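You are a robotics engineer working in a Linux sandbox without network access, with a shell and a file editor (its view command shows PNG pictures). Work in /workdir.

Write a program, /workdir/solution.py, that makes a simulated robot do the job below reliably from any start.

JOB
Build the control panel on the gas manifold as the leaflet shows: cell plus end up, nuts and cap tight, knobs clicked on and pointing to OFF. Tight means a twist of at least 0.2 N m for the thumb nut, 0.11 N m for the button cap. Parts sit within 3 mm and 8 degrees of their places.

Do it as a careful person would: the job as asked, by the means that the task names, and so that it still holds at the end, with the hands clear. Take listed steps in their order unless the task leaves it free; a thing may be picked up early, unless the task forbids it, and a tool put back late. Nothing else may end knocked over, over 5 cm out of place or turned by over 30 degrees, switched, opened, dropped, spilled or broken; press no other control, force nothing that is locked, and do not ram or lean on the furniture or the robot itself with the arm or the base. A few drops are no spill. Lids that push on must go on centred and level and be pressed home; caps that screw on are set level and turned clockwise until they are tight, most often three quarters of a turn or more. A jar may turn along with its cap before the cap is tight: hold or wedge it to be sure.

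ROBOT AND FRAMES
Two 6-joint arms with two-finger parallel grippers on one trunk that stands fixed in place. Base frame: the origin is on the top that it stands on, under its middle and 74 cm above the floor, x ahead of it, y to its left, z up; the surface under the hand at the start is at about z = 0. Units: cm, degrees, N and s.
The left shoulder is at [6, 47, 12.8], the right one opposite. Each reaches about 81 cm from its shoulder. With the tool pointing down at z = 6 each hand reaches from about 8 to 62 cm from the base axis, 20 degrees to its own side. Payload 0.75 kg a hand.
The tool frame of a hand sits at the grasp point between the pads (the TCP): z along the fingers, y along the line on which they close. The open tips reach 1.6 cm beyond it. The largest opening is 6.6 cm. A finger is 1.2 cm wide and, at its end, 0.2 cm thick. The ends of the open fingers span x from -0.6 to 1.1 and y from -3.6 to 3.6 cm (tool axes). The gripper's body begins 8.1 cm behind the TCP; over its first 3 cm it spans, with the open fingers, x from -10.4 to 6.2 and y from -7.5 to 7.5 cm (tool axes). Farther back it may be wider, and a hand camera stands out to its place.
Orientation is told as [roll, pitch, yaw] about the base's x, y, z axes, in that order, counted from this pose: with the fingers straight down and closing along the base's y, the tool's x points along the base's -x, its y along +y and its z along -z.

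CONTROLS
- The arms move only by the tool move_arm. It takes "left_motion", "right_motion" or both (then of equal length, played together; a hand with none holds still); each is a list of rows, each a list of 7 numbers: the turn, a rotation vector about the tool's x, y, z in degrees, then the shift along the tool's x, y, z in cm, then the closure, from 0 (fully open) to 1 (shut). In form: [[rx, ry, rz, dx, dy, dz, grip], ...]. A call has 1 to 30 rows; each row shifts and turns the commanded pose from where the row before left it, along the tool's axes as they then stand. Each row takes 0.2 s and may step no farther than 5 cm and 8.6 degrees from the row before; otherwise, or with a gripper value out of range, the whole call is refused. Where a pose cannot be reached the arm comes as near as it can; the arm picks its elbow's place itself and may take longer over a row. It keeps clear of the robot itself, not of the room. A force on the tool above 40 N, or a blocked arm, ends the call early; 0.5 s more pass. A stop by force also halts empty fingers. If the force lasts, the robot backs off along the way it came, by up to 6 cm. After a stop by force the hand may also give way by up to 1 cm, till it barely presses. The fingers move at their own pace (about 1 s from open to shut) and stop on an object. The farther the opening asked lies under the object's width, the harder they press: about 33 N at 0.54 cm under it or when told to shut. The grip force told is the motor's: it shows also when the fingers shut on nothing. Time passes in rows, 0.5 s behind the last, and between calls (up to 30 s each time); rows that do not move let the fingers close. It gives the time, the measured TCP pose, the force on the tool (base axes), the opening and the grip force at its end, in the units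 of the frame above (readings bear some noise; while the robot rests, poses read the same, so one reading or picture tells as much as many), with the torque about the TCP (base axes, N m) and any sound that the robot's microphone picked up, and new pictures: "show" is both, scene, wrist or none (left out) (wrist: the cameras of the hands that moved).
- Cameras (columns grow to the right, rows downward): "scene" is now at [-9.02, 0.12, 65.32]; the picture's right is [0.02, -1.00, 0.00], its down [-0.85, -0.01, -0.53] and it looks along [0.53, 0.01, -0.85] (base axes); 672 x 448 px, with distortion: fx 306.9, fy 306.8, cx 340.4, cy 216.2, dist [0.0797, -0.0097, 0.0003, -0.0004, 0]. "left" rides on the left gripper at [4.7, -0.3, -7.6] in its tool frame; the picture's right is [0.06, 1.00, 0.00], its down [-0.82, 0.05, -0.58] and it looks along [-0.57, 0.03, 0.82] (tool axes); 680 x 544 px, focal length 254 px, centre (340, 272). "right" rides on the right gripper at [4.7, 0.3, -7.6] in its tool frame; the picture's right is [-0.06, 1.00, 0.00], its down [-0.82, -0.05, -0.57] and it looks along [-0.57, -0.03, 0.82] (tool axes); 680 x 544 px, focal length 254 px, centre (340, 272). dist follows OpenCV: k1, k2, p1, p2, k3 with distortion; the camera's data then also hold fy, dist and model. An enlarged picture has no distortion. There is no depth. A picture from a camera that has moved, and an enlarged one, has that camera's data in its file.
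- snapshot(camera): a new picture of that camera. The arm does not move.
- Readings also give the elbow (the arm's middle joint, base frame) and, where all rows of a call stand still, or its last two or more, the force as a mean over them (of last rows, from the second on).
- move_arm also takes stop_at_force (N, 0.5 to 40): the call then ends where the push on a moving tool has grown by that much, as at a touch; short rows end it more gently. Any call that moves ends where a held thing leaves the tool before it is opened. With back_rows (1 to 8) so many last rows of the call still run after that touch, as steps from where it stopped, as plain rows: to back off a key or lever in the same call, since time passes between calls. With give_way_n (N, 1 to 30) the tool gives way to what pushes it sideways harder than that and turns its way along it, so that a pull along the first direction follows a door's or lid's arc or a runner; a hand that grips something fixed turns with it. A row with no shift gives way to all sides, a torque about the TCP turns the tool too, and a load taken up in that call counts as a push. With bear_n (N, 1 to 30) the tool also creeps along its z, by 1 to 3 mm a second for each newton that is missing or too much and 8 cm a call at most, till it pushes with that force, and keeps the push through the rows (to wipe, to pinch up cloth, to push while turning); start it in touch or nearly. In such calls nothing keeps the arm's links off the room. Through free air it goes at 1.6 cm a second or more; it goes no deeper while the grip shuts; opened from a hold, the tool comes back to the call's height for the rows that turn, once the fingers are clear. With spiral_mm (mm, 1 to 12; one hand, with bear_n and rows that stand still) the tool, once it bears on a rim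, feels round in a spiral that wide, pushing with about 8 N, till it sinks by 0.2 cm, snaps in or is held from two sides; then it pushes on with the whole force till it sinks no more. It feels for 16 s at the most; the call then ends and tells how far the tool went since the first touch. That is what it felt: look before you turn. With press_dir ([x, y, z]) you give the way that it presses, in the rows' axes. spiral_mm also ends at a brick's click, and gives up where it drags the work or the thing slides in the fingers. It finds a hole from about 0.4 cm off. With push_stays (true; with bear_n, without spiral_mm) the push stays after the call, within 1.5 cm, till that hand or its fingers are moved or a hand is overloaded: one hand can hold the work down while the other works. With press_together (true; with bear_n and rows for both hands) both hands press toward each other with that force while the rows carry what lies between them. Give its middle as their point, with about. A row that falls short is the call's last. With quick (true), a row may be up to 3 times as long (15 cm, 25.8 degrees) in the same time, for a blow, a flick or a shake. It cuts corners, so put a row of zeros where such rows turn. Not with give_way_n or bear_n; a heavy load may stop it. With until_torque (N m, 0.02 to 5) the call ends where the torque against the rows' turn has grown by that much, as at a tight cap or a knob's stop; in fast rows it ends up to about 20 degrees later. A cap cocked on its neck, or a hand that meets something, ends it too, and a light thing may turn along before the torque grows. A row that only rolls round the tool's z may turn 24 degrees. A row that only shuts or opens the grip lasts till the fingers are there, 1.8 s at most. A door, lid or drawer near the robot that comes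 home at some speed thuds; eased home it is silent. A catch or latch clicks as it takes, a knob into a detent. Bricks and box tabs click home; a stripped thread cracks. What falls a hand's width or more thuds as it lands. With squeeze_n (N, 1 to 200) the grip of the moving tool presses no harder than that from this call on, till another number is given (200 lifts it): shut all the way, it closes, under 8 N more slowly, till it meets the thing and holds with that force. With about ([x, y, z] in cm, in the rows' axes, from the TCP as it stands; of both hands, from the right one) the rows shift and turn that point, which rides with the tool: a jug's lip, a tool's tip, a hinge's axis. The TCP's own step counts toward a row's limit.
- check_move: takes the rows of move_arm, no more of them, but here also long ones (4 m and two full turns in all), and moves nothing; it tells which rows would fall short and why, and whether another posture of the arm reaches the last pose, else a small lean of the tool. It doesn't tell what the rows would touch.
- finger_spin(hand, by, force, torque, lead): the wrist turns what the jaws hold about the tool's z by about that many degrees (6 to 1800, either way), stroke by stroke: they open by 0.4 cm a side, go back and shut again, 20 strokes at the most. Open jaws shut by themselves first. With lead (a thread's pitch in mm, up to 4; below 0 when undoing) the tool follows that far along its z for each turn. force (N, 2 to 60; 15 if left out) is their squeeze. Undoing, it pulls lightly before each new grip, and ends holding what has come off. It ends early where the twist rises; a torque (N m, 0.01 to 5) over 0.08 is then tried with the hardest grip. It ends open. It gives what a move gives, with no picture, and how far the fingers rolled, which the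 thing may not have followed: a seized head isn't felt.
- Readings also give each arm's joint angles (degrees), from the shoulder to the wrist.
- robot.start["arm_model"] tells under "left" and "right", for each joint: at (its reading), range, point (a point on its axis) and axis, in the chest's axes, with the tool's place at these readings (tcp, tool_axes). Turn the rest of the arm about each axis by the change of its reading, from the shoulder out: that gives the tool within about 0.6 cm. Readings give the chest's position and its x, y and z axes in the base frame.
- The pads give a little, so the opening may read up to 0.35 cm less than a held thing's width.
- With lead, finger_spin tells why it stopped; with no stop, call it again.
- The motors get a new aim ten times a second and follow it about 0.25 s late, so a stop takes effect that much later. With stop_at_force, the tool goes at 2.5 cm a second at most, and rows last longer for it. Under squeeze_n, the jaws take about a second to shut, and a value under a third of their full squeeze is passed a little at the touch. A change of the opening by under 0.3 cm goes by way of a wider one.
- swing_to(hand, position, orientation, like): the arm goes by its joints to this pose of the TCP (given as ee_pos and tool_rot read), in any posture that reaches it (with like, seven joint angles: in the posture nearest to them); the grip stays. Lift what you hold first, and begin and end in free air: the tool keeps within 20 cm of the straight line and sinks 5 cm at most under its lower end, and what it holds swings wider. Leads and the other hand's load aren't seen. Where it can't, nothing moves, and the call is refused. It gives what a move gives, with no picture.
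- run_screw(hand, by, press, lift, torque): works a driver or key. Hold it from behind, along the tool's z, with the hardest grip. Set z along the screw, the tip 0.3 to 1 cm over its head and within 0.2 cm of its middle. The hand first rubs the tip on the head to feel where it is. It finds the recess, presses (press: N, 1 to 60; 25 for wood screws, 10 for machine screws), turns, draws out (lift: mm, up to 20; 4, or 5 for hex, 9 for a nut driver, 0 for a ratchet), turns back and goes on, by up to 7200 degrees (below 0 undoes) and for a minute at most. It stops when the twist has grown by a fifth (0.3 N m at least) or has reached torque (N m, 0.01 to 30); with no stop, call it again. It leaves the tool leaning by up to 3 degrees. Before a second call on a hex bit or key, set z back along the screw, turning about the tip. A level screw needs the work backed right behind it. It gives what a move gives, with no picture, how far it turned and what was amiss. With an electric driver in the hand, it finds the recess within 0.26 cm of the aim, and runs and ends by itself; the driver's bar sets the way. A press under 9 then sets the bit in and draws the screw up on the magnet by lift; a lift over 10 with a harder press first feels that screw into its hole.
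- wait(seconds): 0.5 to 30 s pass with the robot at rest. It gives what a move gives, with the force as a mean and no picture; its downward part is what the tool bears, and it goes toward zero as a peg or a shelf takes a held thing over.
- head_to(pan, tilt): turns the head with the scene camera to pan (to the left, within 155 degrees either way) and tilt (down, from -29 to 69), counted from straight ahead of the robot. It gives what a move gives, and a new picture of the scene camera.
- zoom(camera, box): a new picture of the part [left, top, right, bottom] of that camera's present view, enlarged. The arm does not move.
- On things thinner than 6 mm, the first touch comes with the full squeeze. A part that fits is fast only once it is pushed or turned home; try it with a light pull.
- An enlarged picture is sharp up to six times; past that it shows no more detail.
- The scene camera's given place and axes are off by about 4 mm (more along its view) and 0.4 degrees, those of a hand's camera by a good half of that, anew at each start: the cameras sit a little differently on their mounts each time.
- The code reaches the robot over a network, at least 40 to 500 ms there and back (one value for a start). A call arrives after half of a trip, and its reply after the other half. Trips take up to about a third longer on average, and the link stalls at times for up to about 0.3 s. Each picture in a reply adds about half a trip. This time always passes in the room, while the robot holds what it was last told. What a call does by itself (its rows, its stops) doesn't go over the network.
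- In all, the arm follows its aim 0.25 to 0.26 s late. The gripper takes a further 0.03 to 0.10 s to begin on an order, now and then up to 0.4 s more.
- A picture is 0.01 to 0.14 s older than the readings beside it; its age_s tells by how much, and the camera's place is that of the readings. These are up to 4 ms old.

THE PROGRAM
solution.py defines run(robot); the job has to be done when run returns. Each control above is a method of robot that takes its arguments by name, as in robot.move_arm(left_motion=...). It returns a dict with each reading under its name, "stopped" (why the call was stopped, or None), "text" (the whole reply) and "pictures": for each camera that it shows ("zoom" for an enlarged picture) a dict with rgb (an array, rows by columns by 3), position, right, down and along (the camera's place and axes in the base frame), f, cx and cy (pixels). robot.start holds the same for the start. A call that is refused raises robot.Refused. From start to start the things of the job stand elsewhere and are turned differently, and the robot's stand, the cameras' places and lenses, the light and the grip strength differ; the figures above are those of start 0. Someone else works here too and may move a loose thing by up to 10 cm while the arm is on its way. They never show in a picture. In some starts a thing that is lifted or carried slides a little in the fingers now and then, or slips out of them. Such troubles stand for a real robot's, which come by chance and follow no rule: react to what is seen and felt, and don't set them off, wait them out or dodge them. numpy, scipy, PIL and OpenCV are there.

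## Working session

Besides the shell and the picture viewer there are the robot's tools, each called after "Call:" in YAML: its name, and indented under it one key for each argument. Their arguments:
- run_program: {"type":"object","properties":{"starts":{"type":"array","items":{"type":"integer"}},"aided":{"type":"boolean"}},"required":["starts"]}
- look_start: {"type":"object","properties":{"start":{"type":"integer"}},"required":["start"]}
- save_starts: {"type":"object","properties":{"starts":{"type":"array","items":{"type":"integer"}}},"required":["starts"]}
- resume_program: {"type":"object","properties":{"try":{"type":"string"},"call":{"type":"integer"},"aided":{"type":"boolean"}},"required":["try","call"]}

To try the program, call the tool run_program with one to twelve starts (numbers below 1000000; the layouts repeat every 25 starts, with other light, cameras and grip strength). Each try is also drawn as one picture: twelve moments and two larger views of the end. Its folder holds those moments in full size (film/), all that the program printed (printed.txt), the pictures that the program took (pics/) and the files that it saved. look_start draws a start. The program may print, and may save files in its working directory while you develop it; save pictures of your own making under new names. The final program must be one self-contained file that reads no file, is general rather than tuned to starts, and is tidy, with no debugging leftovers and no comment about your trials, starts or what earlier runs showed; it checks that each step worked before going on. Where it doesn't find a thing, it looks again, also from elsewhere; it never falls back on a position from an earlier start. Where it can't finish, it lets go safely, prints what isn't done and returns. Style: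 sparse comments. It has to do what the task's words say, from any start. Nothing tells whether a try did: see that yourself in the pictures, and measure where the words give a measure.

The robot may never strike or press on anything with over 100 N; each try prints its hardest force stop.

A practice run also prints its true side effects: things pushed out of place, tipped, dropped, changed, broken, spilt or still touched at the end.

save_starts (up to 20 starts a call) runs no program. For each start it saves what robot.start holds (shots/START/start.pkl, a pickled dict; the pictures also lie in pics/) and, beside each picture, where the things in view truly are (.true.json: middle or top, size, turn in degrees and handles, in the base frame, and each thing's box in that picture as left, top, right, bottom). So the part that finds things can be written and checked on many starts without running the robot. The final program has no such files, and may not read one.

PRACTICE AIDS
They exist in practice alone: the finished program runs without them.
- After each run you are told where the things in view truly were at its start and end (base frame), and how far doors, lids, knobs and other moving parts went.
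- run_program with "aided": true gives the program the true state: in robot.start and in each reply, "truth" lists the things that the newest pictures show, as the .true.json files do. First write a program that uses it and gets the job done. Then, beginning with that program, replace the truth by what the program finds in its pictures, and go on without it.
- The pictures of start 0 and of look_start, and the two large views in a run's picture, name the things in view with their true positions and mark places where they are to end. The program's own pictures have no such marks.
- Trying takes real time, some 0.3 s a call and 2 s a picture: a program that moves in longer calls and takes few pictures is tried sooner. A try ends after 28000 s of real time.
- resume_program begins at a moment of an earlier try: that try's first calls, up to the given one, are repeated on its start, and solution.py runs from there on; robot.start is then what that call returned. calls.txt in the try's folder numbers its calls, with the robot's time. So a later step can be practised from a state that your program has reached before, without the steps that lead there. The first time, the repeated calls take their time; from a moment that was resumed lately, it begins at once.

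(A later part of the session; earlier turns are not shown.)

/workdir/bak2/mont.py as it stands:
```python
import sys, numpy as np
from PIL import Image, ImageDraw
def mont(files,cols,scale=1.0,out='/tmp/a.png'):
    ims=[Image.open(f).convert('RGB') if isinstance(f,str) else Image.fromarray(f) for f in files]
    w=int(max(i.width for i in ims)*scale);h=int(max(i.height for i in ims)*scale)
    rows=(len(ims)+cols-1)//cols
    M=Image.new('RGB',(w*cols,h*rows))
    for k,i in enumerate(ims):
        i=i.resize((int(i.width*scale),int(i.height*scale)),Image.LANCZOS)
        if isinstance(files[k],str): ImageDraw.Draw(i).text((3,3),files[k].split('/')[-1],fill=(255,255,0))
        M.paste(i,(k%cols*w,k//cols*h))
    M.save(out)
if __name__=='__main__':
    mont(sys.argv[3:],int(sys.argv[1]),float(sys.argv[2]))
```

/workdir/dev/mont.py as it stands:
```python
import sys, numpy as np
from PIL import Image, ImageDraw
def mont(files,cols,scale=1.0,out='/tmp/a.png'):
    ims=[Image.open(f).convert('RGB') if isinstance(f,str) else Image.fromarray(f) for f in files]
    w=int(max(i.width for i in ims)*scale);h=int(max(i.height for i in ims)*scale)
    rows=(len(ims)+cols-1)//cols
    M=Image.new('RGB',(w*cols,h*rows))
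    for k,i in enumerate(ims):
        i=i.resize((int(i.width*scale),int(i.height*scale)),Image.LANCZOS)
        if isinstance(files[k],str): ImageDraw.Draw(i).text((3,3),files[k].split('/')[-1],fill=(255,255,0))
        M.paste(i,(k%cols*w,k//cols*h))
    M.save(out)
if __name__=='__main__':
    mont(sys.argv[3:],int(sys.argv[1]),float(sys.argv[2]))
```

```bash
cd /workdir/runs; f(){ grep -v "  step \|calibrated\|LOOSE" 037_start$1/log.txt | grep -B$3 -A$4 "$2" | cut -c1-230; }; echo 132; f 132 "TROUBLE" 5 6; echo; echo 133; f 133 "missed its" 22 4; echo 140; f 140 TROUBLE 9 8
```

```text
132
 274.8 #024 look valve 1.74 [ 0.26  0.01  0.29 -0.   -0.    0.07]
 279.3 #025 look valve 1.73 [-0.02 -0.02  0.03  0.   -0.    0.01]
 287.1     grip [-0.01 -0.02  0.1 ] 2.32 28.0 [ 1.5 -1.6 -0.7]
 288.6 #026 hand 0.97 [ 0.04 -0.   -0.02  0.05 -0.08 -0.06] 2.32
       call 164 move_arm {} {'stopped': 'stopped in row 15 (left hand): the held thing left the tool; the commanded pose is now the measured one'}
 292.8     TROUBLE stopped in row 15 (left hand): the held thing left the tool; the commanded pose is now the measured one 
 317.2 #027 locate valve 0.0 [40.79 16.9   1.87] [-0.02  0.12 -0.99] -0.73
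 317.2 #028 locate valve 0.0 [40.79 16.9   1.87] [-0.02  0.12 -0.99] -0.73
 317.2 #029 locate valve 0.0 [40.79 16.9   1.87] [-0.02  0.12 -0.99] -0.73
 327.0 #030 scene
ck 181
 327.0     PLAN valve left [30.12 -6.    2.6 ] 1.0 -> None width 2.4 lean 8
--
 466.9     PLAN valve left [26.21 11.73  1.15] -0.0 -> None width 2.4 lean 53
 471.4 #047 look valve 1.59 [-0.01 -0.01 -0.02  0.    0.   -0.3 ]
 475.7 #048 look valve 1.5 [ 0.03  0.02  0.03  0.    0.   -0.03]
 479.1     grip [-0.14  0.02 -0.09] 2.32 28.1 [-1.8  1.7  2.9]
 480.6 #049 hand 0.95 [-0.14 -0.01  0.02  0.21 -0.42  0.06] 2.32
 480.6     TROUBLE there is no free way 
 488.1 #050 hand 0.89 [-0.01 -0.01  0.02  0.18 -0.04 -0.11] 2.32
 494.3     lowered [-0.04 -0.11  0.05 -0.22  0.31 -0.19] [-2.9  0.5  7.8] 4 0
 501.9 #051 look valve 1.76 [ 0.08 -0.09  0.04 -0.    0.   -0.38]
 512.6 #052 scene
ck 298
 512.6     PLAN valve left [25.86 11.81  2.6 ] 1.0 -> None width 2.4 lean 0
--
1517.7 #171 site 0.81 [-0.   -0.02  0.01 -0.15 -0.03 -0.09]
1517.7 #172 fitted knob 0.94 [-0.06  0.1  -0.   -0.22  0.07  1.06]
ck 991
1524.8     PLAN cell right [35.85  3.8   2.5 ] 1.0 -> None width 1.42 lean 7
1533.7 #173 look cell 0.83 [-0.23 -0.06 -0.01  0.   -0.   -0.  ]
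1533.7     TROUBLE the cell is not where it was 
1561.3 #174 locate cell 1.8 [35.95  3.7   2.55] [ 0. -0.  1.] 0.03
1561.3 #175 locate cell 1.8 [35.95  3.7   2.55] [ 0. -0.  1.] 0.03
1561.3 #176 locate cell 1.8 [35.95  3.7   2.55] [ 0. -0.  1.] 0.03
1570.4 #177 scene
ck 1012
1570.4     PLAN cell left [35.95  3.7   2.55] 1.0 -> (array([21.9, -0.1,  0. ]), np.float64(1.0)) width 1.42 lean 22

133
1394.6     grip [-0.03 -0.03 -0.17] 3.09 33.0 [-1.1  1.2  2.9]
1396.0 #182 hand 0.97 [-0.02 -0.    0.01  0.13 -0.73  0.02] 3.09
1403.4 #183 hand 0.97 [-0.01 -0.   -0.    0.01 -0.12  0.01] 3.09
1403.4 #184 site 0.69 [-0.07 -0.04 -0.03  0.09  0.03  0.08]
1408.2 #185 hand 0.97 [-0.    0.    0.   -0.08 -0.01 -0.01] 3.06
1408.2     hover [-0.11 -0.02  0.06 -0.   -0.05  0.1 ] [-0.9 -1.1  0.2]
1420.0     lowered [0.21 0.09 0.66 0.52 0.03 0.16] [ 0.1 -0.4 10.2] 9 2
1420.0 #186 hand 0.97 [ 0.    0.   -0.   -0.04 -0.02 -0.02] 3.09
1420.0     inserted button cap [0.21 0.09 0.66 0.49 0.06 0.17] []
1422.5     relaxed 0.66 [0.21 0.09 0.66 0.49 0.06 0.17] [-0.5 -1.   2.5]
1426.7     stroke 0 149 0.06 False [ 0.41 -0.18  1.76] 3.06
1442.4     stroke 1 149 0.0 False [-0.01  0.    1.42] 3.09
1452.9     stroke 2 150 -0.03 False [-0.    0.02  1.41] 3.12
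1463.2     stroke 3 150 0.02 False [-0.02  0.06  1.38] 3.12
1473.7     stroke 4 150 -0.0 True [-0.03 -0.01  1.41] 3.09
1484.4     wrench 24 0.04 []
1487.6     stroke 5 150 0.03 True [ 0.05 -0.01  1.35] 3.06
1498.5     wrench 24 0.03 []
1501.7     stroke 6 150 -0.03 True [-0.02  0.    1.36] 3.09
1512.5     wrench 24 0.03 []
1515.7     stroke 7 150 -0.0 True [ 0.05 -0.02  1.3 ] 3.09
1526.4     wrench 24 0.01 []
1526.4     TROUBLE the button cap has missed its thread 
1531.5 #187 hand 0.99 [-0.05 -0.01  0.48  0.24  0.19  0.04] 3.06
1537.8     lowered [ 0.07  0.11 -0.23  0.03 -0.09 -0.12] [-0.9 -1.1  6.9] 5 0
1543.8 #188 look button cap 1.74 [ -0.03  -0.05  -0.22   0.    -0.   -30.  ]
1551.7 #189 scene
140
 158.9     PLAN valve right [ 62.   -32.75   2.6 ] 1.0 -> None width 2.4 lean 45
 166.9 #010 look valve 1.69 [ 0.13  0.2  -0.42  0.    0.   -0.12]
 171.9 #011 look valve 1.6 [ 0.01 -0.07 -0.02  0.    0.    0.06]
 175.8     grip [ 0.13 -0.02 -0.02] 2.33 33.1 [-1.2  0.9  4.1]
 177.5 #012 hand 0.85 [ 0.02 -0.01  0.01  0.01 -0.25  0.19] 2.33
 193.7 #013 hand 0.87 [-0.01  0.01  0.01  0.04  0.25 -0.09] 2.33
 193.7 #014 site 0.2 [-0.17 -0.28  0.02  0.1   0.07 -0.28]
 198.1 #015 hand 0.85 [ 0.03  0.01 -0.05 -0.15  0.08  0.04] 2.33
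 198.1 #016 site 0.26 [ 0.14 -0.24  0.05 -0.12  0.03  0.2 ]
 198.1     TROUBLE the manifold does not look as it should 
 204.9 #017 hand 0.87 [-0.03  0.01  0.04  0.07 -0.05 -0.21] 2.33
 211.7     lowered [-0.05  0.17 -0.31  0.02 -0.03 -0.06] [-1.  -0.8  6.5] 4 0
 222.1 #018 look valve 1.65 [-0.13 -0.04 -0.31  0.    0.    0.37]
 235.4 #019 scene
ck 124
 235.4     PLAN valve right [ 29.93 -21.98   2.6 ] 1.0 -> None width 2.4 lean 0
 257.4 #020 look valve 1.67 [ 0.23 -0.02 -0.21  0.    0.    0.25]
 262.0 #021 look valve 1.64 [-0.03 -0.01 -0.    0.    0.    0.04]
```

```bash
cd /workdir/runs; f(){ grep -v "  step \|calibrated" 037_start$1/log.txt | grep -B$3 -A$4 "$2" | cut -c1-330; }; echo 130; grep -n "force\|4[0-9]\.[0-9] N" 037_start130/calls.txt | grep -iv "stop_at_force" | head -5 | cut -c1-300;  f 130 "TROUBLE" 12 10; echo; echo 216; grep "PLAN valve\|LOOSE" 037_start216/log.txt | cut -c1-200; grep "PLAN valve right \[ 6" -A12 037_start216/log.txt | tail -14| grep -v "  step" | cut -c1-200; echo 241;  grep "PLAN valve right \[ 6" -A22 037_start241/log.txt | grep -v "  step" | cut -c1-200
```

```text
130
 928.9     lowered [ 0.08 -0.2  -0.01 -0.23 -0.54  0.16] [-1.1  0.9  8.4] 15 2
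 928.9 #096 hand 0.87 [-0.    0.    0.   -0.    0.03  0.01] 4.65
 928.9     inserted dial ring [ 0.08 -0.2  -0.02 -0.21 -0.53  0.15] []
 934.1     relaxed -0.02 [ 0.06 -0.17 -0.01 -0.16 -0.39  0.15] [-1.4  1.2  0.6]
 936.9 #097 site 0.69 [ 0.12 -0.02  0.06  0.19  0.33  0.09]
 936.9 #098 fitted dial ring 0.9 [ 0.07 -0.08 -0.07 -0.25 -0.25  0.  ]
ck 627
 936.9     PLAN dial ring left [25.11 38.31  0.6 ] 1.0 -> None width 4.8 lean 15
 944.2 #099 look dial ring 1.6 [-0.03  0.47 -0.06 -0.   -0.   -0.  ]
 948.0 #100 look dial ring 1.55 [ 0.03  0.    0.   -0.    0.    0.01]
       call 640 move_arm {'squeeze_n': 200} {'stopped': 'stopped in row 1 (left hand): the force on the tool passed its limit at 49 N (the readings are from after the stop); the commanded pose is now the measured one'}
 957.2     grip [-0.16 -0.46 -0.08] 6.19 0.0 [ 2.8 -0.1  5.3]
 957.2     TROUBLE the grip missed the dial ring 
   LOOSE [('knob', 27, 27, 1.9), ('knob', 51, 34, 1.8), ('cap', 25, -46, 1.8), ('knob', 15, 26, 1.8), ('knob', 34, 23, 1.8), ('cell', 44, 4, 1.6), ('ring', 49, 26, 1.5)]
 966.2 #101 scene
 990.2 #102 locate dial ring 1.65 [25.16 38.81  0.63] [ 0.01 -0.    1.  ] -0.0
 990.2 #103 locate dial ring 1.65 [25.16 38.81  0.63] [ 0.01 -0.    1.  ] -0.0
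 990.2 #104 locate dial ring 1.65 [25.16 38.81  0.63] [ 0.01 -0.    1.  ] -0.0
ck 658
 990.2     PLAN dial ring left [25.16 38.81  0.63] 1.0 -> None width 4.8 lean 15
1001.6 #105 look dial ring 1.52 [ 0.04  0.05 -0.09  0.    0.   -0.39]
1004.7 #106 look dial ring 1.58 [ 0.01 -0.02  0.02  0.    0.   -1.4 ]
1014.8     grip [-0.1  -0.19 -0.13] 4.58 32.7 [-2.6  1.9 11.4]

216
   LOOSE [('fascia', 29, 3, 1.6), ('nut', 48, -8, 2.0), ('nut', 20, -33, 1.9), ('knob', 51, 26, 1.9), ('knob', 45, 37, 1.9), ('knob', 48, 4, 1.9), ('cap', 51, -33, 1.8), ('knob', 17, 16, 1.8), ('cell'
  93.8     PLAN valve right [ 45.63 -40.72   2.6 ] 1.0 -> None width 2.4 lean 0
 178.9     PLAN valve right [ 67.06 -23.12   2.6 ] 1.0 -> (array([17.9,  0.9,  0. ]), np.float64(1.0)) width 3.15 lean 41
   LOOSE [('fascia', 29, 3, 1.6), ('nut', 48, -8, 1.9), ('nut', 20, -33, 1.9), ('knob', 51, 26, 1.9), ('knob', 48, 4, 1.9), ('knob', 45, 37, 1.9), ('cap', 51, -33, 1.9), ('knob', 17, 16, 1.8), ('cell'
 216.9     PLAN valve right [ 12.37 -23.04   2.6 ] 1.0 -> None width 2.4 lean 15
 299.0     PLAN valve right [ 48.41 -14.78   2.6 ] 1.0 -> (array([17.9,  0.9,  0. ]), np.float64(1.0)) width 2.4 lean 0
 348.8     PLAN valve left [17.88  0.92  2.38] 1.0 -> None width 2.4 lean 0
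 412.2     PLAN valve right [ 63.53 -22.9    1.12] -0.0 -> (array([17.9,  0.9,  0. ]), np.float64(1.0)) width 0.7 lean 38
 468.7     PLAN valve left [17.76  1.08  2.48] 1.0 -> None width 2.4 lean 0
 475.2     PLAN valve left [17.79  1.17  2.55] 1.0 -> None width 2.4 lean 0
--
 412.2     PLAN valve right [ 63.53 -22.9    1.12] -0.0 -> (array([17.9,  0.9,  0. ]), np.float64(1.0)) width 0.7 lean 38
 421.3 #038 look valve 1.49 [-0.08  0.04 -0.21  0.   -0.    0.63]
 426.4 #039 look valve 1.48 [-0.03 -0.04 -0.02 -0.   -0.    0.04]
 435.8     grip [ 0.09 -0.14 -0.02] 0.56 29.1 [ 2.3  0.4 -0.8]
 437.3 #040 hand 0.85 [ 0.15 -0.04  0.09 -0.62  1.66 -0.39] 0.56
 446.2 #041 hand 0.88 [ 0.    0.   -0.03 -0.07 -0.08 -0.02] 0.56
 451.4     lowered [-0.06  0.07 -0.16 -0.22  0.02  0.12] [ 2.1 -0.8  6.6] 3 0
 459.3 #042 look valve 1.64 [ -0.07   0.11  -0.12   0.    -0.   -90.8 ]
ck 252
 468.7     PLAN valve left [17.76  1.08  2.48] 1.0 -> None width 2.4 lean 0
241
 155.4     PLAN valve right [ 66.95 -23.     2.6 ] 1.0 -> (array([17.9,  0.9,  0. ]), np.float64(1.0)) width 3.15 lean 45
 168.9 #011 look valve 1.75 [ 0.39 -0.15 -0.07 -0.   -0.   -0.09]
 173.4 #012 look valve 1.71 [-0.1  -0.05 -0.07 -0.    0.   -0.76]
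 182.6     grip [-0.14 -0.03 -0.11] 2.37 26.2 [-1.8  0.1  2.7]
 184.0 #013 hand 0.88 [ 0.19  0.08 -0.13  0.22 -2.45  3.05] 2.37
 190.9 #014 hand 0.89 [ 0.02  0.01 -0.01 -0.45  0.1  -0.32] 2.37
 196.2     lowered [-0.22  0.23 -0.18  0.07  0.18  0.39] [-0.2 -1.1  4.9] 4 0
 203.6 #015 look valve 1.08 [ -2.94  -3.46   0.59 -58.27  69.1   15.91]
ck 120
 210.2     PLAN valve left [ 14.2  -15.73   0.59] -0.0 -> (array([26.3, 31.1,  0. ]), np.float64(1.0)) width 3.8 lean 53
 217.3 #016 look valve 1.55 [   2.03    3.28    0.47  138.26 -115.25    0.  ]
ck 124
 225.3     PLAN valve right [ 12.9  -16.44   1.06] 0.0 -> (array([ 18.26, -14.95,   1.12]), np.float64(0.0)) width 3.8 lean 0
 230.3 #017 look valve 1.45 [ 0.17 -0.23 -0.02  0.   -0.   -0.6 ]
 234.7 #018 look valve 1.42 [-0.03 -0.06 -0.01 -0.   -0.   -0.14]
 240.4     grip [-0.01 -0.   -0.13] 3.74 25.9 [ 0.3 -0.1  6.5]
 241.8 #019 hand 0.87 [ 0.02 -0.01 -0.03  0.4  -1.31  0.11] 3.74
 245.8 #020 hand 0.9 [-0.01 -0.    0.01  0.02 -0.27  0.08] 3.74
```

```bash
cd /workdir/runs; sed -n '628,642p' 037_start130/calls.txt | cut -c1-260; echo; sed -n '92,108p' 037_start216/calls.txt | cut -c1-260; cd ../dev; python3 mont.py 2 0.9 ../runs/037_start130/n099.jpg ../runs/037_start130/n100.jpg ../runs/037_start216/n011.jpg ../runs/037_start216/n012.jpg
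```

```text
628 943.4 s move_arm
629 944.2 s swing_to
630 944.3 s zoom
631 948.0 s move_arm
632 948.1 s zoom
633 950.1 s move_arm
634 951.1 s move_arm
635 952.1 s move_arm
636 953.2 s move_arm
637 954.3 s move_arm
638 955.3 s move_arm
639 956.4 s move_arm
640 957.2 s move_arm
641 958.0 s move_arm
642 960.0 s move_arm

92 192.4 s move_arm
93 193.3 s swing_to
94 193.6 s zoom
95 198.4 s move_arm
96 198.7 s zoom
97 200.9 s move_arm
98 202.2 s move_arm
99 203.3 s move_arm
100 204.5 s move_arm
101 205.6 s move_arm
102 206.8 s move_arm
103 208.2 s move_arm
104 209.3 s move_arm
105 211.5 s move_arm
106 216.9 s move_arm
107 217.2 s zoom
108 217.5 s zoom
```

View /tmp/a.png

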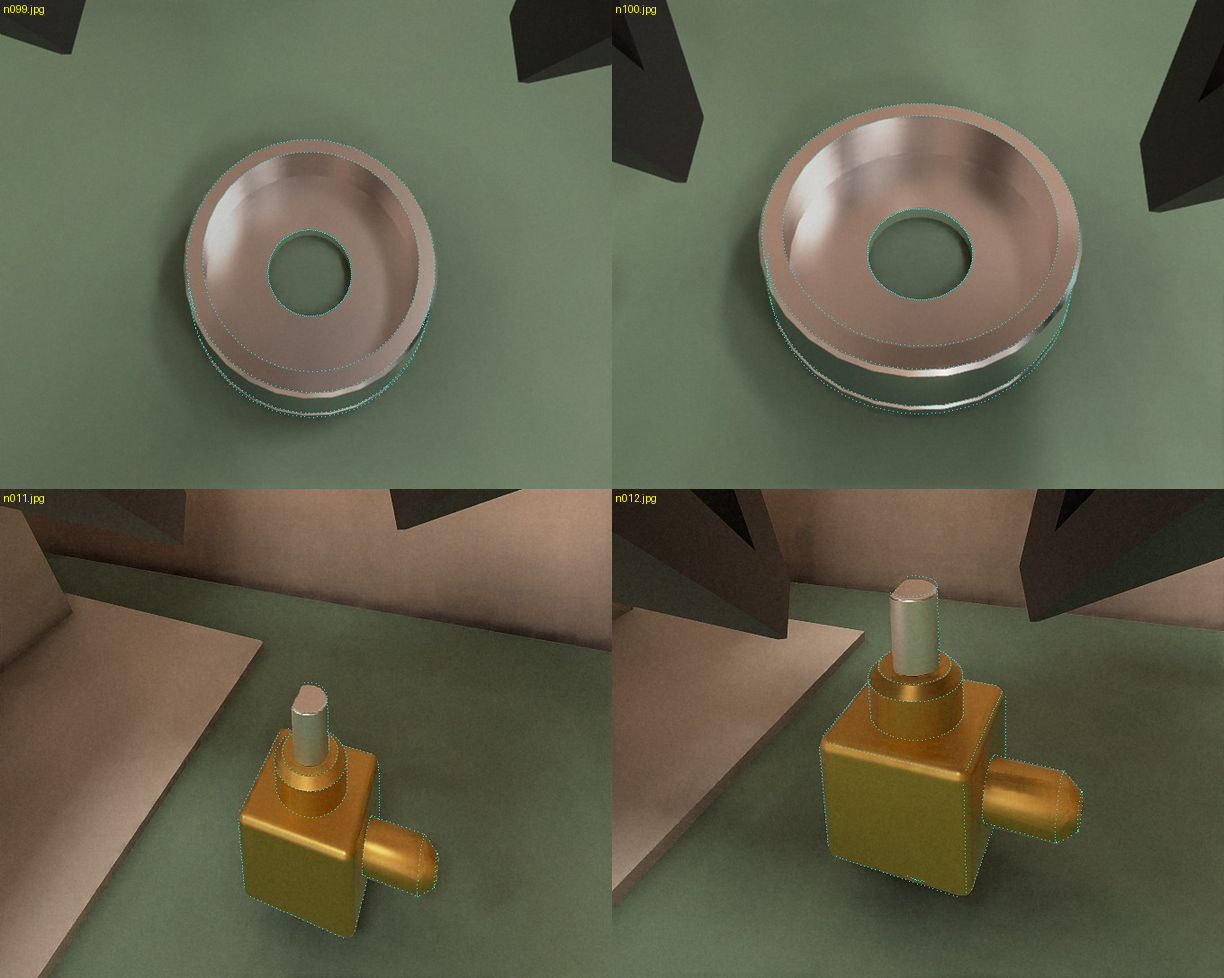

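```bash
cd /workdir/dev; ls; wc -l p*.py; cat final.py; python3 final.py; wc ../solution.py
```

```text
Ms.pkl
ba0.py
bak1
dbg.py
devlib.py
dims.py
e1.py
e10.py
e11.py
e12.py
e2.py
e3.py
e4.py
e5.py
e6.py
e7.py
e8.py
e9.py
ed.py
fd.py
final.py
fing.py
fitdims.py
fitparts.py
kin.pkl
kin.py
kin2.py
mk.sh
mont.py
old_bench.txt
p1_geom.py
p2_shapes.py
p3_parts.py
p4_fit.py
p5_kin.py
p6_arm.py
p70_calib.py
p71_find.py
p8_plan.py
p90_bench.py
p95_job.py
show.sh
t1.py
t10.py
t11.py
t12.py
t13.py
t14.py
t15.py
t16.py
t17.py
t18.py
t19.py
t2.py
t20.py
t21.py
t22.py
t23.py
t24.py
t25.py
t26.py
t27.py
t28.py
t29.py
t3.py
t30.py
t31.py
t32.py
t4.py
t40.py
t41.py
t42.py
t43.py
t44.py
t45.py
t46.py
t5.py
t6.py
t7.py
t8.py
t9.py
tr.sh
x0.py
    89 p1_geom.py
   207 p2_shapes.py
   149 p3_parts.py
   217 p4_fit.py
    57 p5_kin.py
   274 p6_arm.py
    55 p70_calib.py
   173 p71_find.py
   179 p8_plan.py
   379 p90_bench.py
   298 p95_job.py
  2077 total
"""Writes the tidy ../solution.py from the p*.py files."""
import glob,re,py_compile,ast
s=''.join(open(f).read() for f in sorted(glob.glob('p[0-9]*.py'),key=lambda f:(f.split('_')[0][1:]+'0')[:2]))
s=s.replace("        for view in views:\n            self.note('locate'","            self.note('locate'")
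s=re.sub(r"(?m)^ *self\.note\(.*\n","",s)
a="    def build(self, ready=False):\n"; assert a in s
s=s.replace(a,"    def build(self):\n        ready = False\n")
assert 'note' not in s
s=s.rstrip('\n')+'\n'
open('../solution.py','w').write(s); py_compile.compile('../solution.py',doraise=True)
t=ast.parse(s); words=re.findall(r'\w+',s)
from collections import Counter
c=Counter(words)
names={n.name for n in ast.walk(t) if isinstance(n,(ast.FunctionDef,ast.ClassDef))}|{n.id for n in ast.walk(t) if isinstance(n,ast.Name) and isinstance(n.ctx,ast.Store)}|{n.attr for n in ast.walk(t) if isinstance(n,ast.Attribute) and isinstance(n.ctx,ast.Store)}
print('used once:',[n for n in names if c[n]<2])
stores={n.attr for n in ast.walk(t) if isinstance(n,ast.Attribute) and isinstance(n.ctx,ast.Store)}; loads={n.attr for n in ast.walk(t) if isinstance(n,ast.Attribute) and isinstance(n.ctx,ast.Load)}
print('attrs never read:',stores-loads)
for f in ast.walk(t):
    if isinstance(f,ast.FunctionDef):
        st={n.id for n in ast.walk(f) if isinstance(n,ast.Name) and isinstance(n.ctx,ast.Store)}|{a.arg for a in f.args.args}; ld={n.id for n in ast.walk(f) if isinstance(n,ast.Name) and isinstance(n.ctx,ast.Load)}
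        if st-ld-{'_','self'}: print(f.name,st-ld-{'_','self'})
print(len(s.split('\n')),'lines; longest',max(map(len,s.split('\n'))), 'over 130:',sum(len(l)>130 for l in s.split('\n')))
used once: ['run']
attrs never read: set()
edges {'eye', 'step'}
edges {'eye'}
2058 lines; longest 130 over 130: 0
  2057  12805 102155 ../solution.py
```

```bash
cd /workdir/dev; cat p6_arm.py
```

```text
# ---------------------------------------------------------------- an arm

OPEN = 6.6
WRIST, ALL_JOINTS = [3, 4, 5], [0, 1, 2, 3, 4, 5]


FINGER_LEVELS = ((1.6, -0.23, 0.75, 0.0, 0.22), (-2.9, -1.88, 1.7, 0.44, 2.1), (-5.2, -3.1, 2.6, 0.6, 2.7),
                 (-6.6, -3.3, 2.7, 0.7, 2.8))
PALM = Shape(box(-3.2, 2.6, -7.5, 7.5, -12.2, -8.4), box(-3.5, 3, -3, 3, -17, -12), box(-11, -3, -2.6, 2.6, -15.5, -9.8),
             box(2.5, 6.4, -1.7, 1.7, -11, -6.9), box(-4.5, 4.5, -4.5, 4.5, -24, -14))


@functools.cache
def fingers(width, margin=0.0):
    """Both fingers in the tool's frame, from their height, x span and y span at some levels."""
    return Shape(*[Hull([(x, s * (width / 2 + y), z + margin) for z, x0, x1, y0, y1 in levels
                         for x in (x0 - margin, x1 + margin) for y in (y0 - margin, y1 + margin)])
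                   for s in (1, -1) for levels in zip(FINGER_LEVELS, FINGER_LEVELS[1:])])


def finger_outlines(width):
    ends = (((0.65, -0.013, 1.59), (-0.13, -0.013, 1.59)), ((-0.3, 0.007, 1.39), (-1.3, 0.284, -1.41)),
            ((0.783, 0.267, 1.44), (1.078, 0.885, -0.01)))
    return Shape(*[Wire(*(np.array(pair) + width / 2 * Y) * (1, s, 1)) for pair in ends for s in (1, -1)])


def friction_band(q):
    """How far each joint's aim must lie from its angle to move it back, and forth, against weight and friction."""
    reach = UPPER_ARM * np.sin(np.radians(q[1])) + FOREARM * np.sin(np.radians(q[1] + q[2]))
    return np.array([[-0.14, -0.13 - 0.05 * reach, -0.78, -0.14, -0.24, -0.16],
                     [0.17, 0.68 - 0.02 * reach, -0.02, 0.15, 0.22, 0.17]])


class Trouble(Exception):
    """A step did not go as planned."""


class Arm:
    """Moves a hand in true poses, making up for the joints' offsets and friction."""

    def __init__(self, robot, side):
        self.robot, self.side = robot, side
        self.offsets = np.zeros(6)
        self.given_mount = inv(read_pose(robot.start, side)) @ camera_of(robot.start['pictures'][side])
        self.mount = self.given_mount
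        self.closure, self.load, self.grasp, self.heard = 0.0, None, None, []
        self.first = robot.start['pictures'][side]
        self.mat = mat_colour(self.first)
        self.take(robot.start)
        self.lose_aim()

    def take(self, reply):
        self.reply = reply
        self.q = inverse(self.side, read_pose(reply, self.side))
        self.width = reply[self.side + '_grip_width']
        self.force = np.array(reply[self.side + '_force'])
        self.twist = -read_pose(reply, self.side)[:3, 2] @ reply[self.side + '_torque']
        if reply.get('heard'):
            self.heard += re.findall('snap|click|pop', str(reply['heard']))
        return reply

    def lose_aim(self):
        self.aim, self.way, self.aim_known = self.q.copy(), np.zeros(6), False

    @property
    def tool(self):
        return forward(self.side, self.q + self.offsets)

    @property
    def clicked(self):
        return bool(self.heard) and not self.popped

    @property
    def popped(self):
        return self.heard[-1:] == ['pop']

    def holds(self, grasp):
        return abs(self.width + 0.12 - grasp.width) < 0.35

    def joints_for(self, T):
        return inverse(self.side, T) - self.offsets

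    def reaches(self, T, margin=0.0):
        q = self.joints_for(T)
        return bool((q > LOWER + margin).all() and (q < UPPER - margin).all())

    def rows_between(self, start, end):
        step = inv(forward(self.side, start)) @ forward(self.side, end)
        if norm(step[:3, 3]) < 4.7 and norm(turn_of(step)) < 8.3:
            return [[*map(float, turn_of(step)), *map(float, step[:3, 3]), self.closure]]
        return self.rows_between(start, (start + end) / 2) + self.rows_between((start + end) / 2, end)

    def play(self, rows, aim, **options):
        """Plays rows that lead to a joint aim. Returns why they ended early, or None."""
        for i in range(0, len(rows), 30):
            reply = self.take(self.robot.move_arm(**{self.side + '_motion': rows[i:i + 30]}, **options))
            short = [key for key in reply if 'out of reach' in key or 'short' in key]
            if reply['stopped'] or short:
                self.lose_aim()
                reason = reply['stopped'] or short[0]
                self.load = None if 'left the tool' in reason else self.load
                return reason
        self.aim = aim.copy()
        return None

    def send(self, aims, **options):
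        aims = list(np.clip(aims, LOWER - 2, UPPER + 2))
        rows = [row for start, end in zip([self.aim] + aims, aims) for row in self.rows_between(start, end)]
        return self.play(rows, aims[-1], **options)

    def roll(self, angle, pace, **options):
        """Turns the wrist alone, by about `pace` degrees a row."""
        n = int(abs(angle) / pace) + 1
        self.way[5] = np.sign(angle)
        return self.play([[0, 0, float(angle / n), 0, 0, 0, self.closure]] * n, self.aim + angle * np.eye(6)[5], **options)

    def set_aim(self):
        """Renews the knowledge of the commanded pose, which drifts; the hand must be in free air."""
        T = forward(self.side, self.q + friction_band(self.q).mean(0))
        angles = Rotation.from_matrix(T[:3, :3] @ DOWN).as_euler('xyz', degrees=True)
        with contextlib.suppress(self.robot.Refused):
            self.take(self.robot.swing_to(hand=self.side, position=T[:3, 3].tolist(), orientation=angles.tolist(),
                                          like=list(self.reply[self.side + '_joint angles'])))
            self.aim, self.way, self.aim_known = inverse(self.side, T), np.zeros(6), True

    def follow(self, path, **options):
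        """Leads the joints along a path of angles, each aim ahead of its joint by the friction band."""
        aims, turned, way = [], self.q.copy(), np.zeros(6)
        for q in path:
            moved = np.abs(q - turned) > 0.08
            way, turned = np.where(moved, np.sign(q - turned), way), np.where(moved, q, turned)
            aims.append(q + np.where(way == 0, self.aim - self.q, np.where(way < 0, *friction_band(q))))
        self.way = np.where(way == 0, self.way, way)
        return self.send(aims + aims[-1:], **options)

    def straight(self, A, B, spacing=0.25):
        """True joint angles along the line from A to B, where it is within reach."""
        start, end = inverse(self.side, A), inverse(self.side, B)
        n = int(max(norm(B[:3, 3] - A[:3, 3]), np.abs(end - start).max() / 5) / spacing) + 2
        s = np.linspace(0, 1, n)[:, None]
        blend = start + s * (end - start)
        poses = np.array([forward(self.side, q) for q in blend])
        poses[:, :3, 3] = A[:3, 3] + s * (B[:3, 3] - A[:3, 3])
        q = inverse(self.side, poses)
        return np.where(((q > LOWER) & (q < UPPER)).all(), q, blend)

    def path(self, goals, speed):
        """Joint angles, a row apart, for straight moves through the goals that ease in and out."""
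        rows = []
        for A, B in zip([self.tool, *goals], goals):
            points = self.straight(A, B, 0.6)
            poses = [forward(self.side, q) for q in points]
            steps = np.array([gap(b, a) for a, b in zip(poses, poses[1:])])
            effort = np.r_[0, np.cumsum(np.maximum(norm(steps[:, :3], axis=1) / speed, norm(steps[:, 3:], axis=1) / 38) + 1e-6)]
            if effort[-1] < 0.01 and B is not goals[-1]:
                continue
            n = int(effort[-1] / 0.2) + 2
            pace = np.minimum(np.minimum(np.arange(n) + 0.7, np.arange(n)[::-1] + 0.45), 1)
            marks = np.cumsum(pace) / pace.sum() * effort[-1]
            rows += list(np.array([np.interp(marks, effort, column) for column in points.T]).T - self.offsets)
        return rows

    def move(self, *goals, speed=18.0, **options):
        stopped = self.follow(self.path(goals, speed), **options)
        if stopped:
            raise Trouble(stopped)

    def raised(self, T, height):
        """T lifted, and drawn in toward the shoulder, or away from it, as far as that takes."""
        tips = (apply(T, 1.6 * Z) - shoulder(self.side)) * (1, 1, 0)
        T = shifted(T, height * Z + max(0, min(14.5 - norm(tips), 0.6 * height)) * unit(tips))
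        w = T[:3, 3] - HAND * T[:3, 2] - shoulder(self.side)
        spare = np.sqrt(max(60.0 ** 2 - w[2] ** 2, 0)) - norm(w[:2])
        return shifted(T, min(spare, 0) * unit(w * (1, 1, 0)))

    def looking_at(self, point, yaw, lean, distance):
        R = tool_axes(yaw, lean)
        return pose(point - distance * R @ turn(-13 * Y) @ Z - R @ self.mount[:3, 3], R)

    def miss(self, goal, point):
        """How far the given point of the tool, and its attitude, are from the goal."""
        return gap(goal @ pose(point), self.tool @ pose(point))

    def rates(self, point):
        """The nudge of a point of the tool for a degree at each joint."""
        J = jacobian(self.side, self.q + self.offsets)
        return np.r_[np.radians(J[:3] + np.cross(J[3:].T, self.tool[:3, :3] @ point).T), J[3:]]

    def creep(self, shift, steer, point):
        """A short straight step, along with a sideways and spinning correction by the wrist alone."""
        J = self.rates(point)
        change = np.linalg.solve(J, np.r_[shift, 0, 0, 0])
        if norm(steer[:2]) > 0.025 or abs(steer[5]) > 0.1:
            change[WRIST] += np.linalg.solve(J[np.ix_([0, 1, 5], WRIST)], steer[[0, 1, 5]])
        self.step(change)

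    def trim(self, goal, point=(0, 0, 0), side=0.08, height=0.2, tilt=1.2, spin=1.0):
        """Closes in on the goal, with as few of the big, sticky joints as will do, and at last with none."""
        limits = np.array([side, side, height, tilt, tilt, spin])
        for attempt in range(6):
            miss = self.miss(goal, point) / limits
            if attempt >= 3:
                miss[2:5] = 0
            if max(norm(miss[:2]), abs(miss[2]), norm(miss[3:5]), abs(miss[5])) < 1:
                return
            J = self.rates(point) / limits[:, None]
            for joints in (WRIST, [1] + WRIST, [0] + WRIST, [0, 1] + WRIST, [1, 2] + WRIST, ALL_JOINTS):
                step = np.zeros(6)
                step[joints] = np.linalg.lstsq(J[:, joints], miss, rcond=None)[0]
                left = miss - J @ step
                if max(abs(left[2]), norm(left[3:5])) < 0.75 or attempt >= 3:
                    break
            self.step(step)

    def step(self, change, **options):
        """A small change of the joints' angles; joints that are not asked to move keep their aim."""
        way = np.where(np.abs(change) > 0.04, np.sign(change), 0)
        back, forth = friction_band(self.q)
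        fresh = self.q + change + (back + forth) / 2 + 0.85 * way * (forth - back) / 2
        aim = np.where(way == 0, self.aim, np.where(way == self.way, self.aim + change, fresh))
        self.way = np.where(way == 0, self.way, way)
        stopped = self.send([(self.aim + aim) / 2, aim], **options)
        if stopped:
            raise Trouble(stopped)

    def relax(self):
        """Eases off till hardly any force is left, so that the hand stays put when it lets go."""
        for _ in range(10):
            excess = self.force - np.clip(self.force, (-3, -3, -np.inf), (3, 3, 2))
            if norm(excess) < 1.5:
                break
            self.way = np.zeros(6)
            self.send([self.aim + np.linalg.solve(self.rates(Z), np.r_[np.clip(excess / 40, -0.15, 0.15), 0, 0, 0])])

    def feel_for_hole(self, force, width):
        down = self.tool[:3, :3].T @ -Z
        if not self.send([self.aim] * 2, bear_n=force, spiral_mm=width, press_dir=down.tolist()):
            self.lose_aim()

    def set_width(self, width, squeeze=200):
        self.closure = float(np.clip(1 - width / OPEN, 0, 1))
        self.send([self.aim], squeeze_n=squeeze)

    def shoot(self, around=None, size=0.0):
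        """A picture from the hand, enlarged to about `size` cm around a point if one is given."""
        if around is None:
            picture = self.robot.snapshot(camera=self.side)['pictures'][self.side]
        else:
            picture = enlarge(self.robot, self.side, self.first, apply(inv(self.tool @ self.mount), around), size)
        view = View(picture)
        view.mat = self.mat
        view.q, view.width = inverse(self.side, view.camera @ inv(self.given_mount)), self.width
        self.place_view(view)
        return view

    def place_view(self, view):
        view.tool = forward(self.side, view.q + self.offsets)
        view.camera = view.tool @ self.mount
        view.cover = [(fingers(round(view.width, 1), 0.07), view.tool)]
        view.blind[:] = 0
        for body, _, _ in view.cover[0][0].members:
            outline = cv2.convexHull(view.project(apply(view.tool, body.corners)).astype(np.int32))
            cv2.fillConvexPoly(view.blind, outline, 1)


def enlarge(robot, camera, lens, point, height):
    """An enlarged picture about `height` cm high around a point given in the camera's frame."""
    size = np.array(lens['rgb'].shape[1::-1])
    half = size / 2 * np.clip(height / point[2] * lens['f'] / size[1], 1 / 6, 0.95)
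    centre = np.clip(point[:2] / point[2] * lens['f'] + (lens['cx'], lens['cy']), half, size - half)
    corners = [int(round(v)) for v in (*(centre - half), *(centre + half))]
    return robot.zoom(camera=camera, box=corners)['pictures']['zoom']
```

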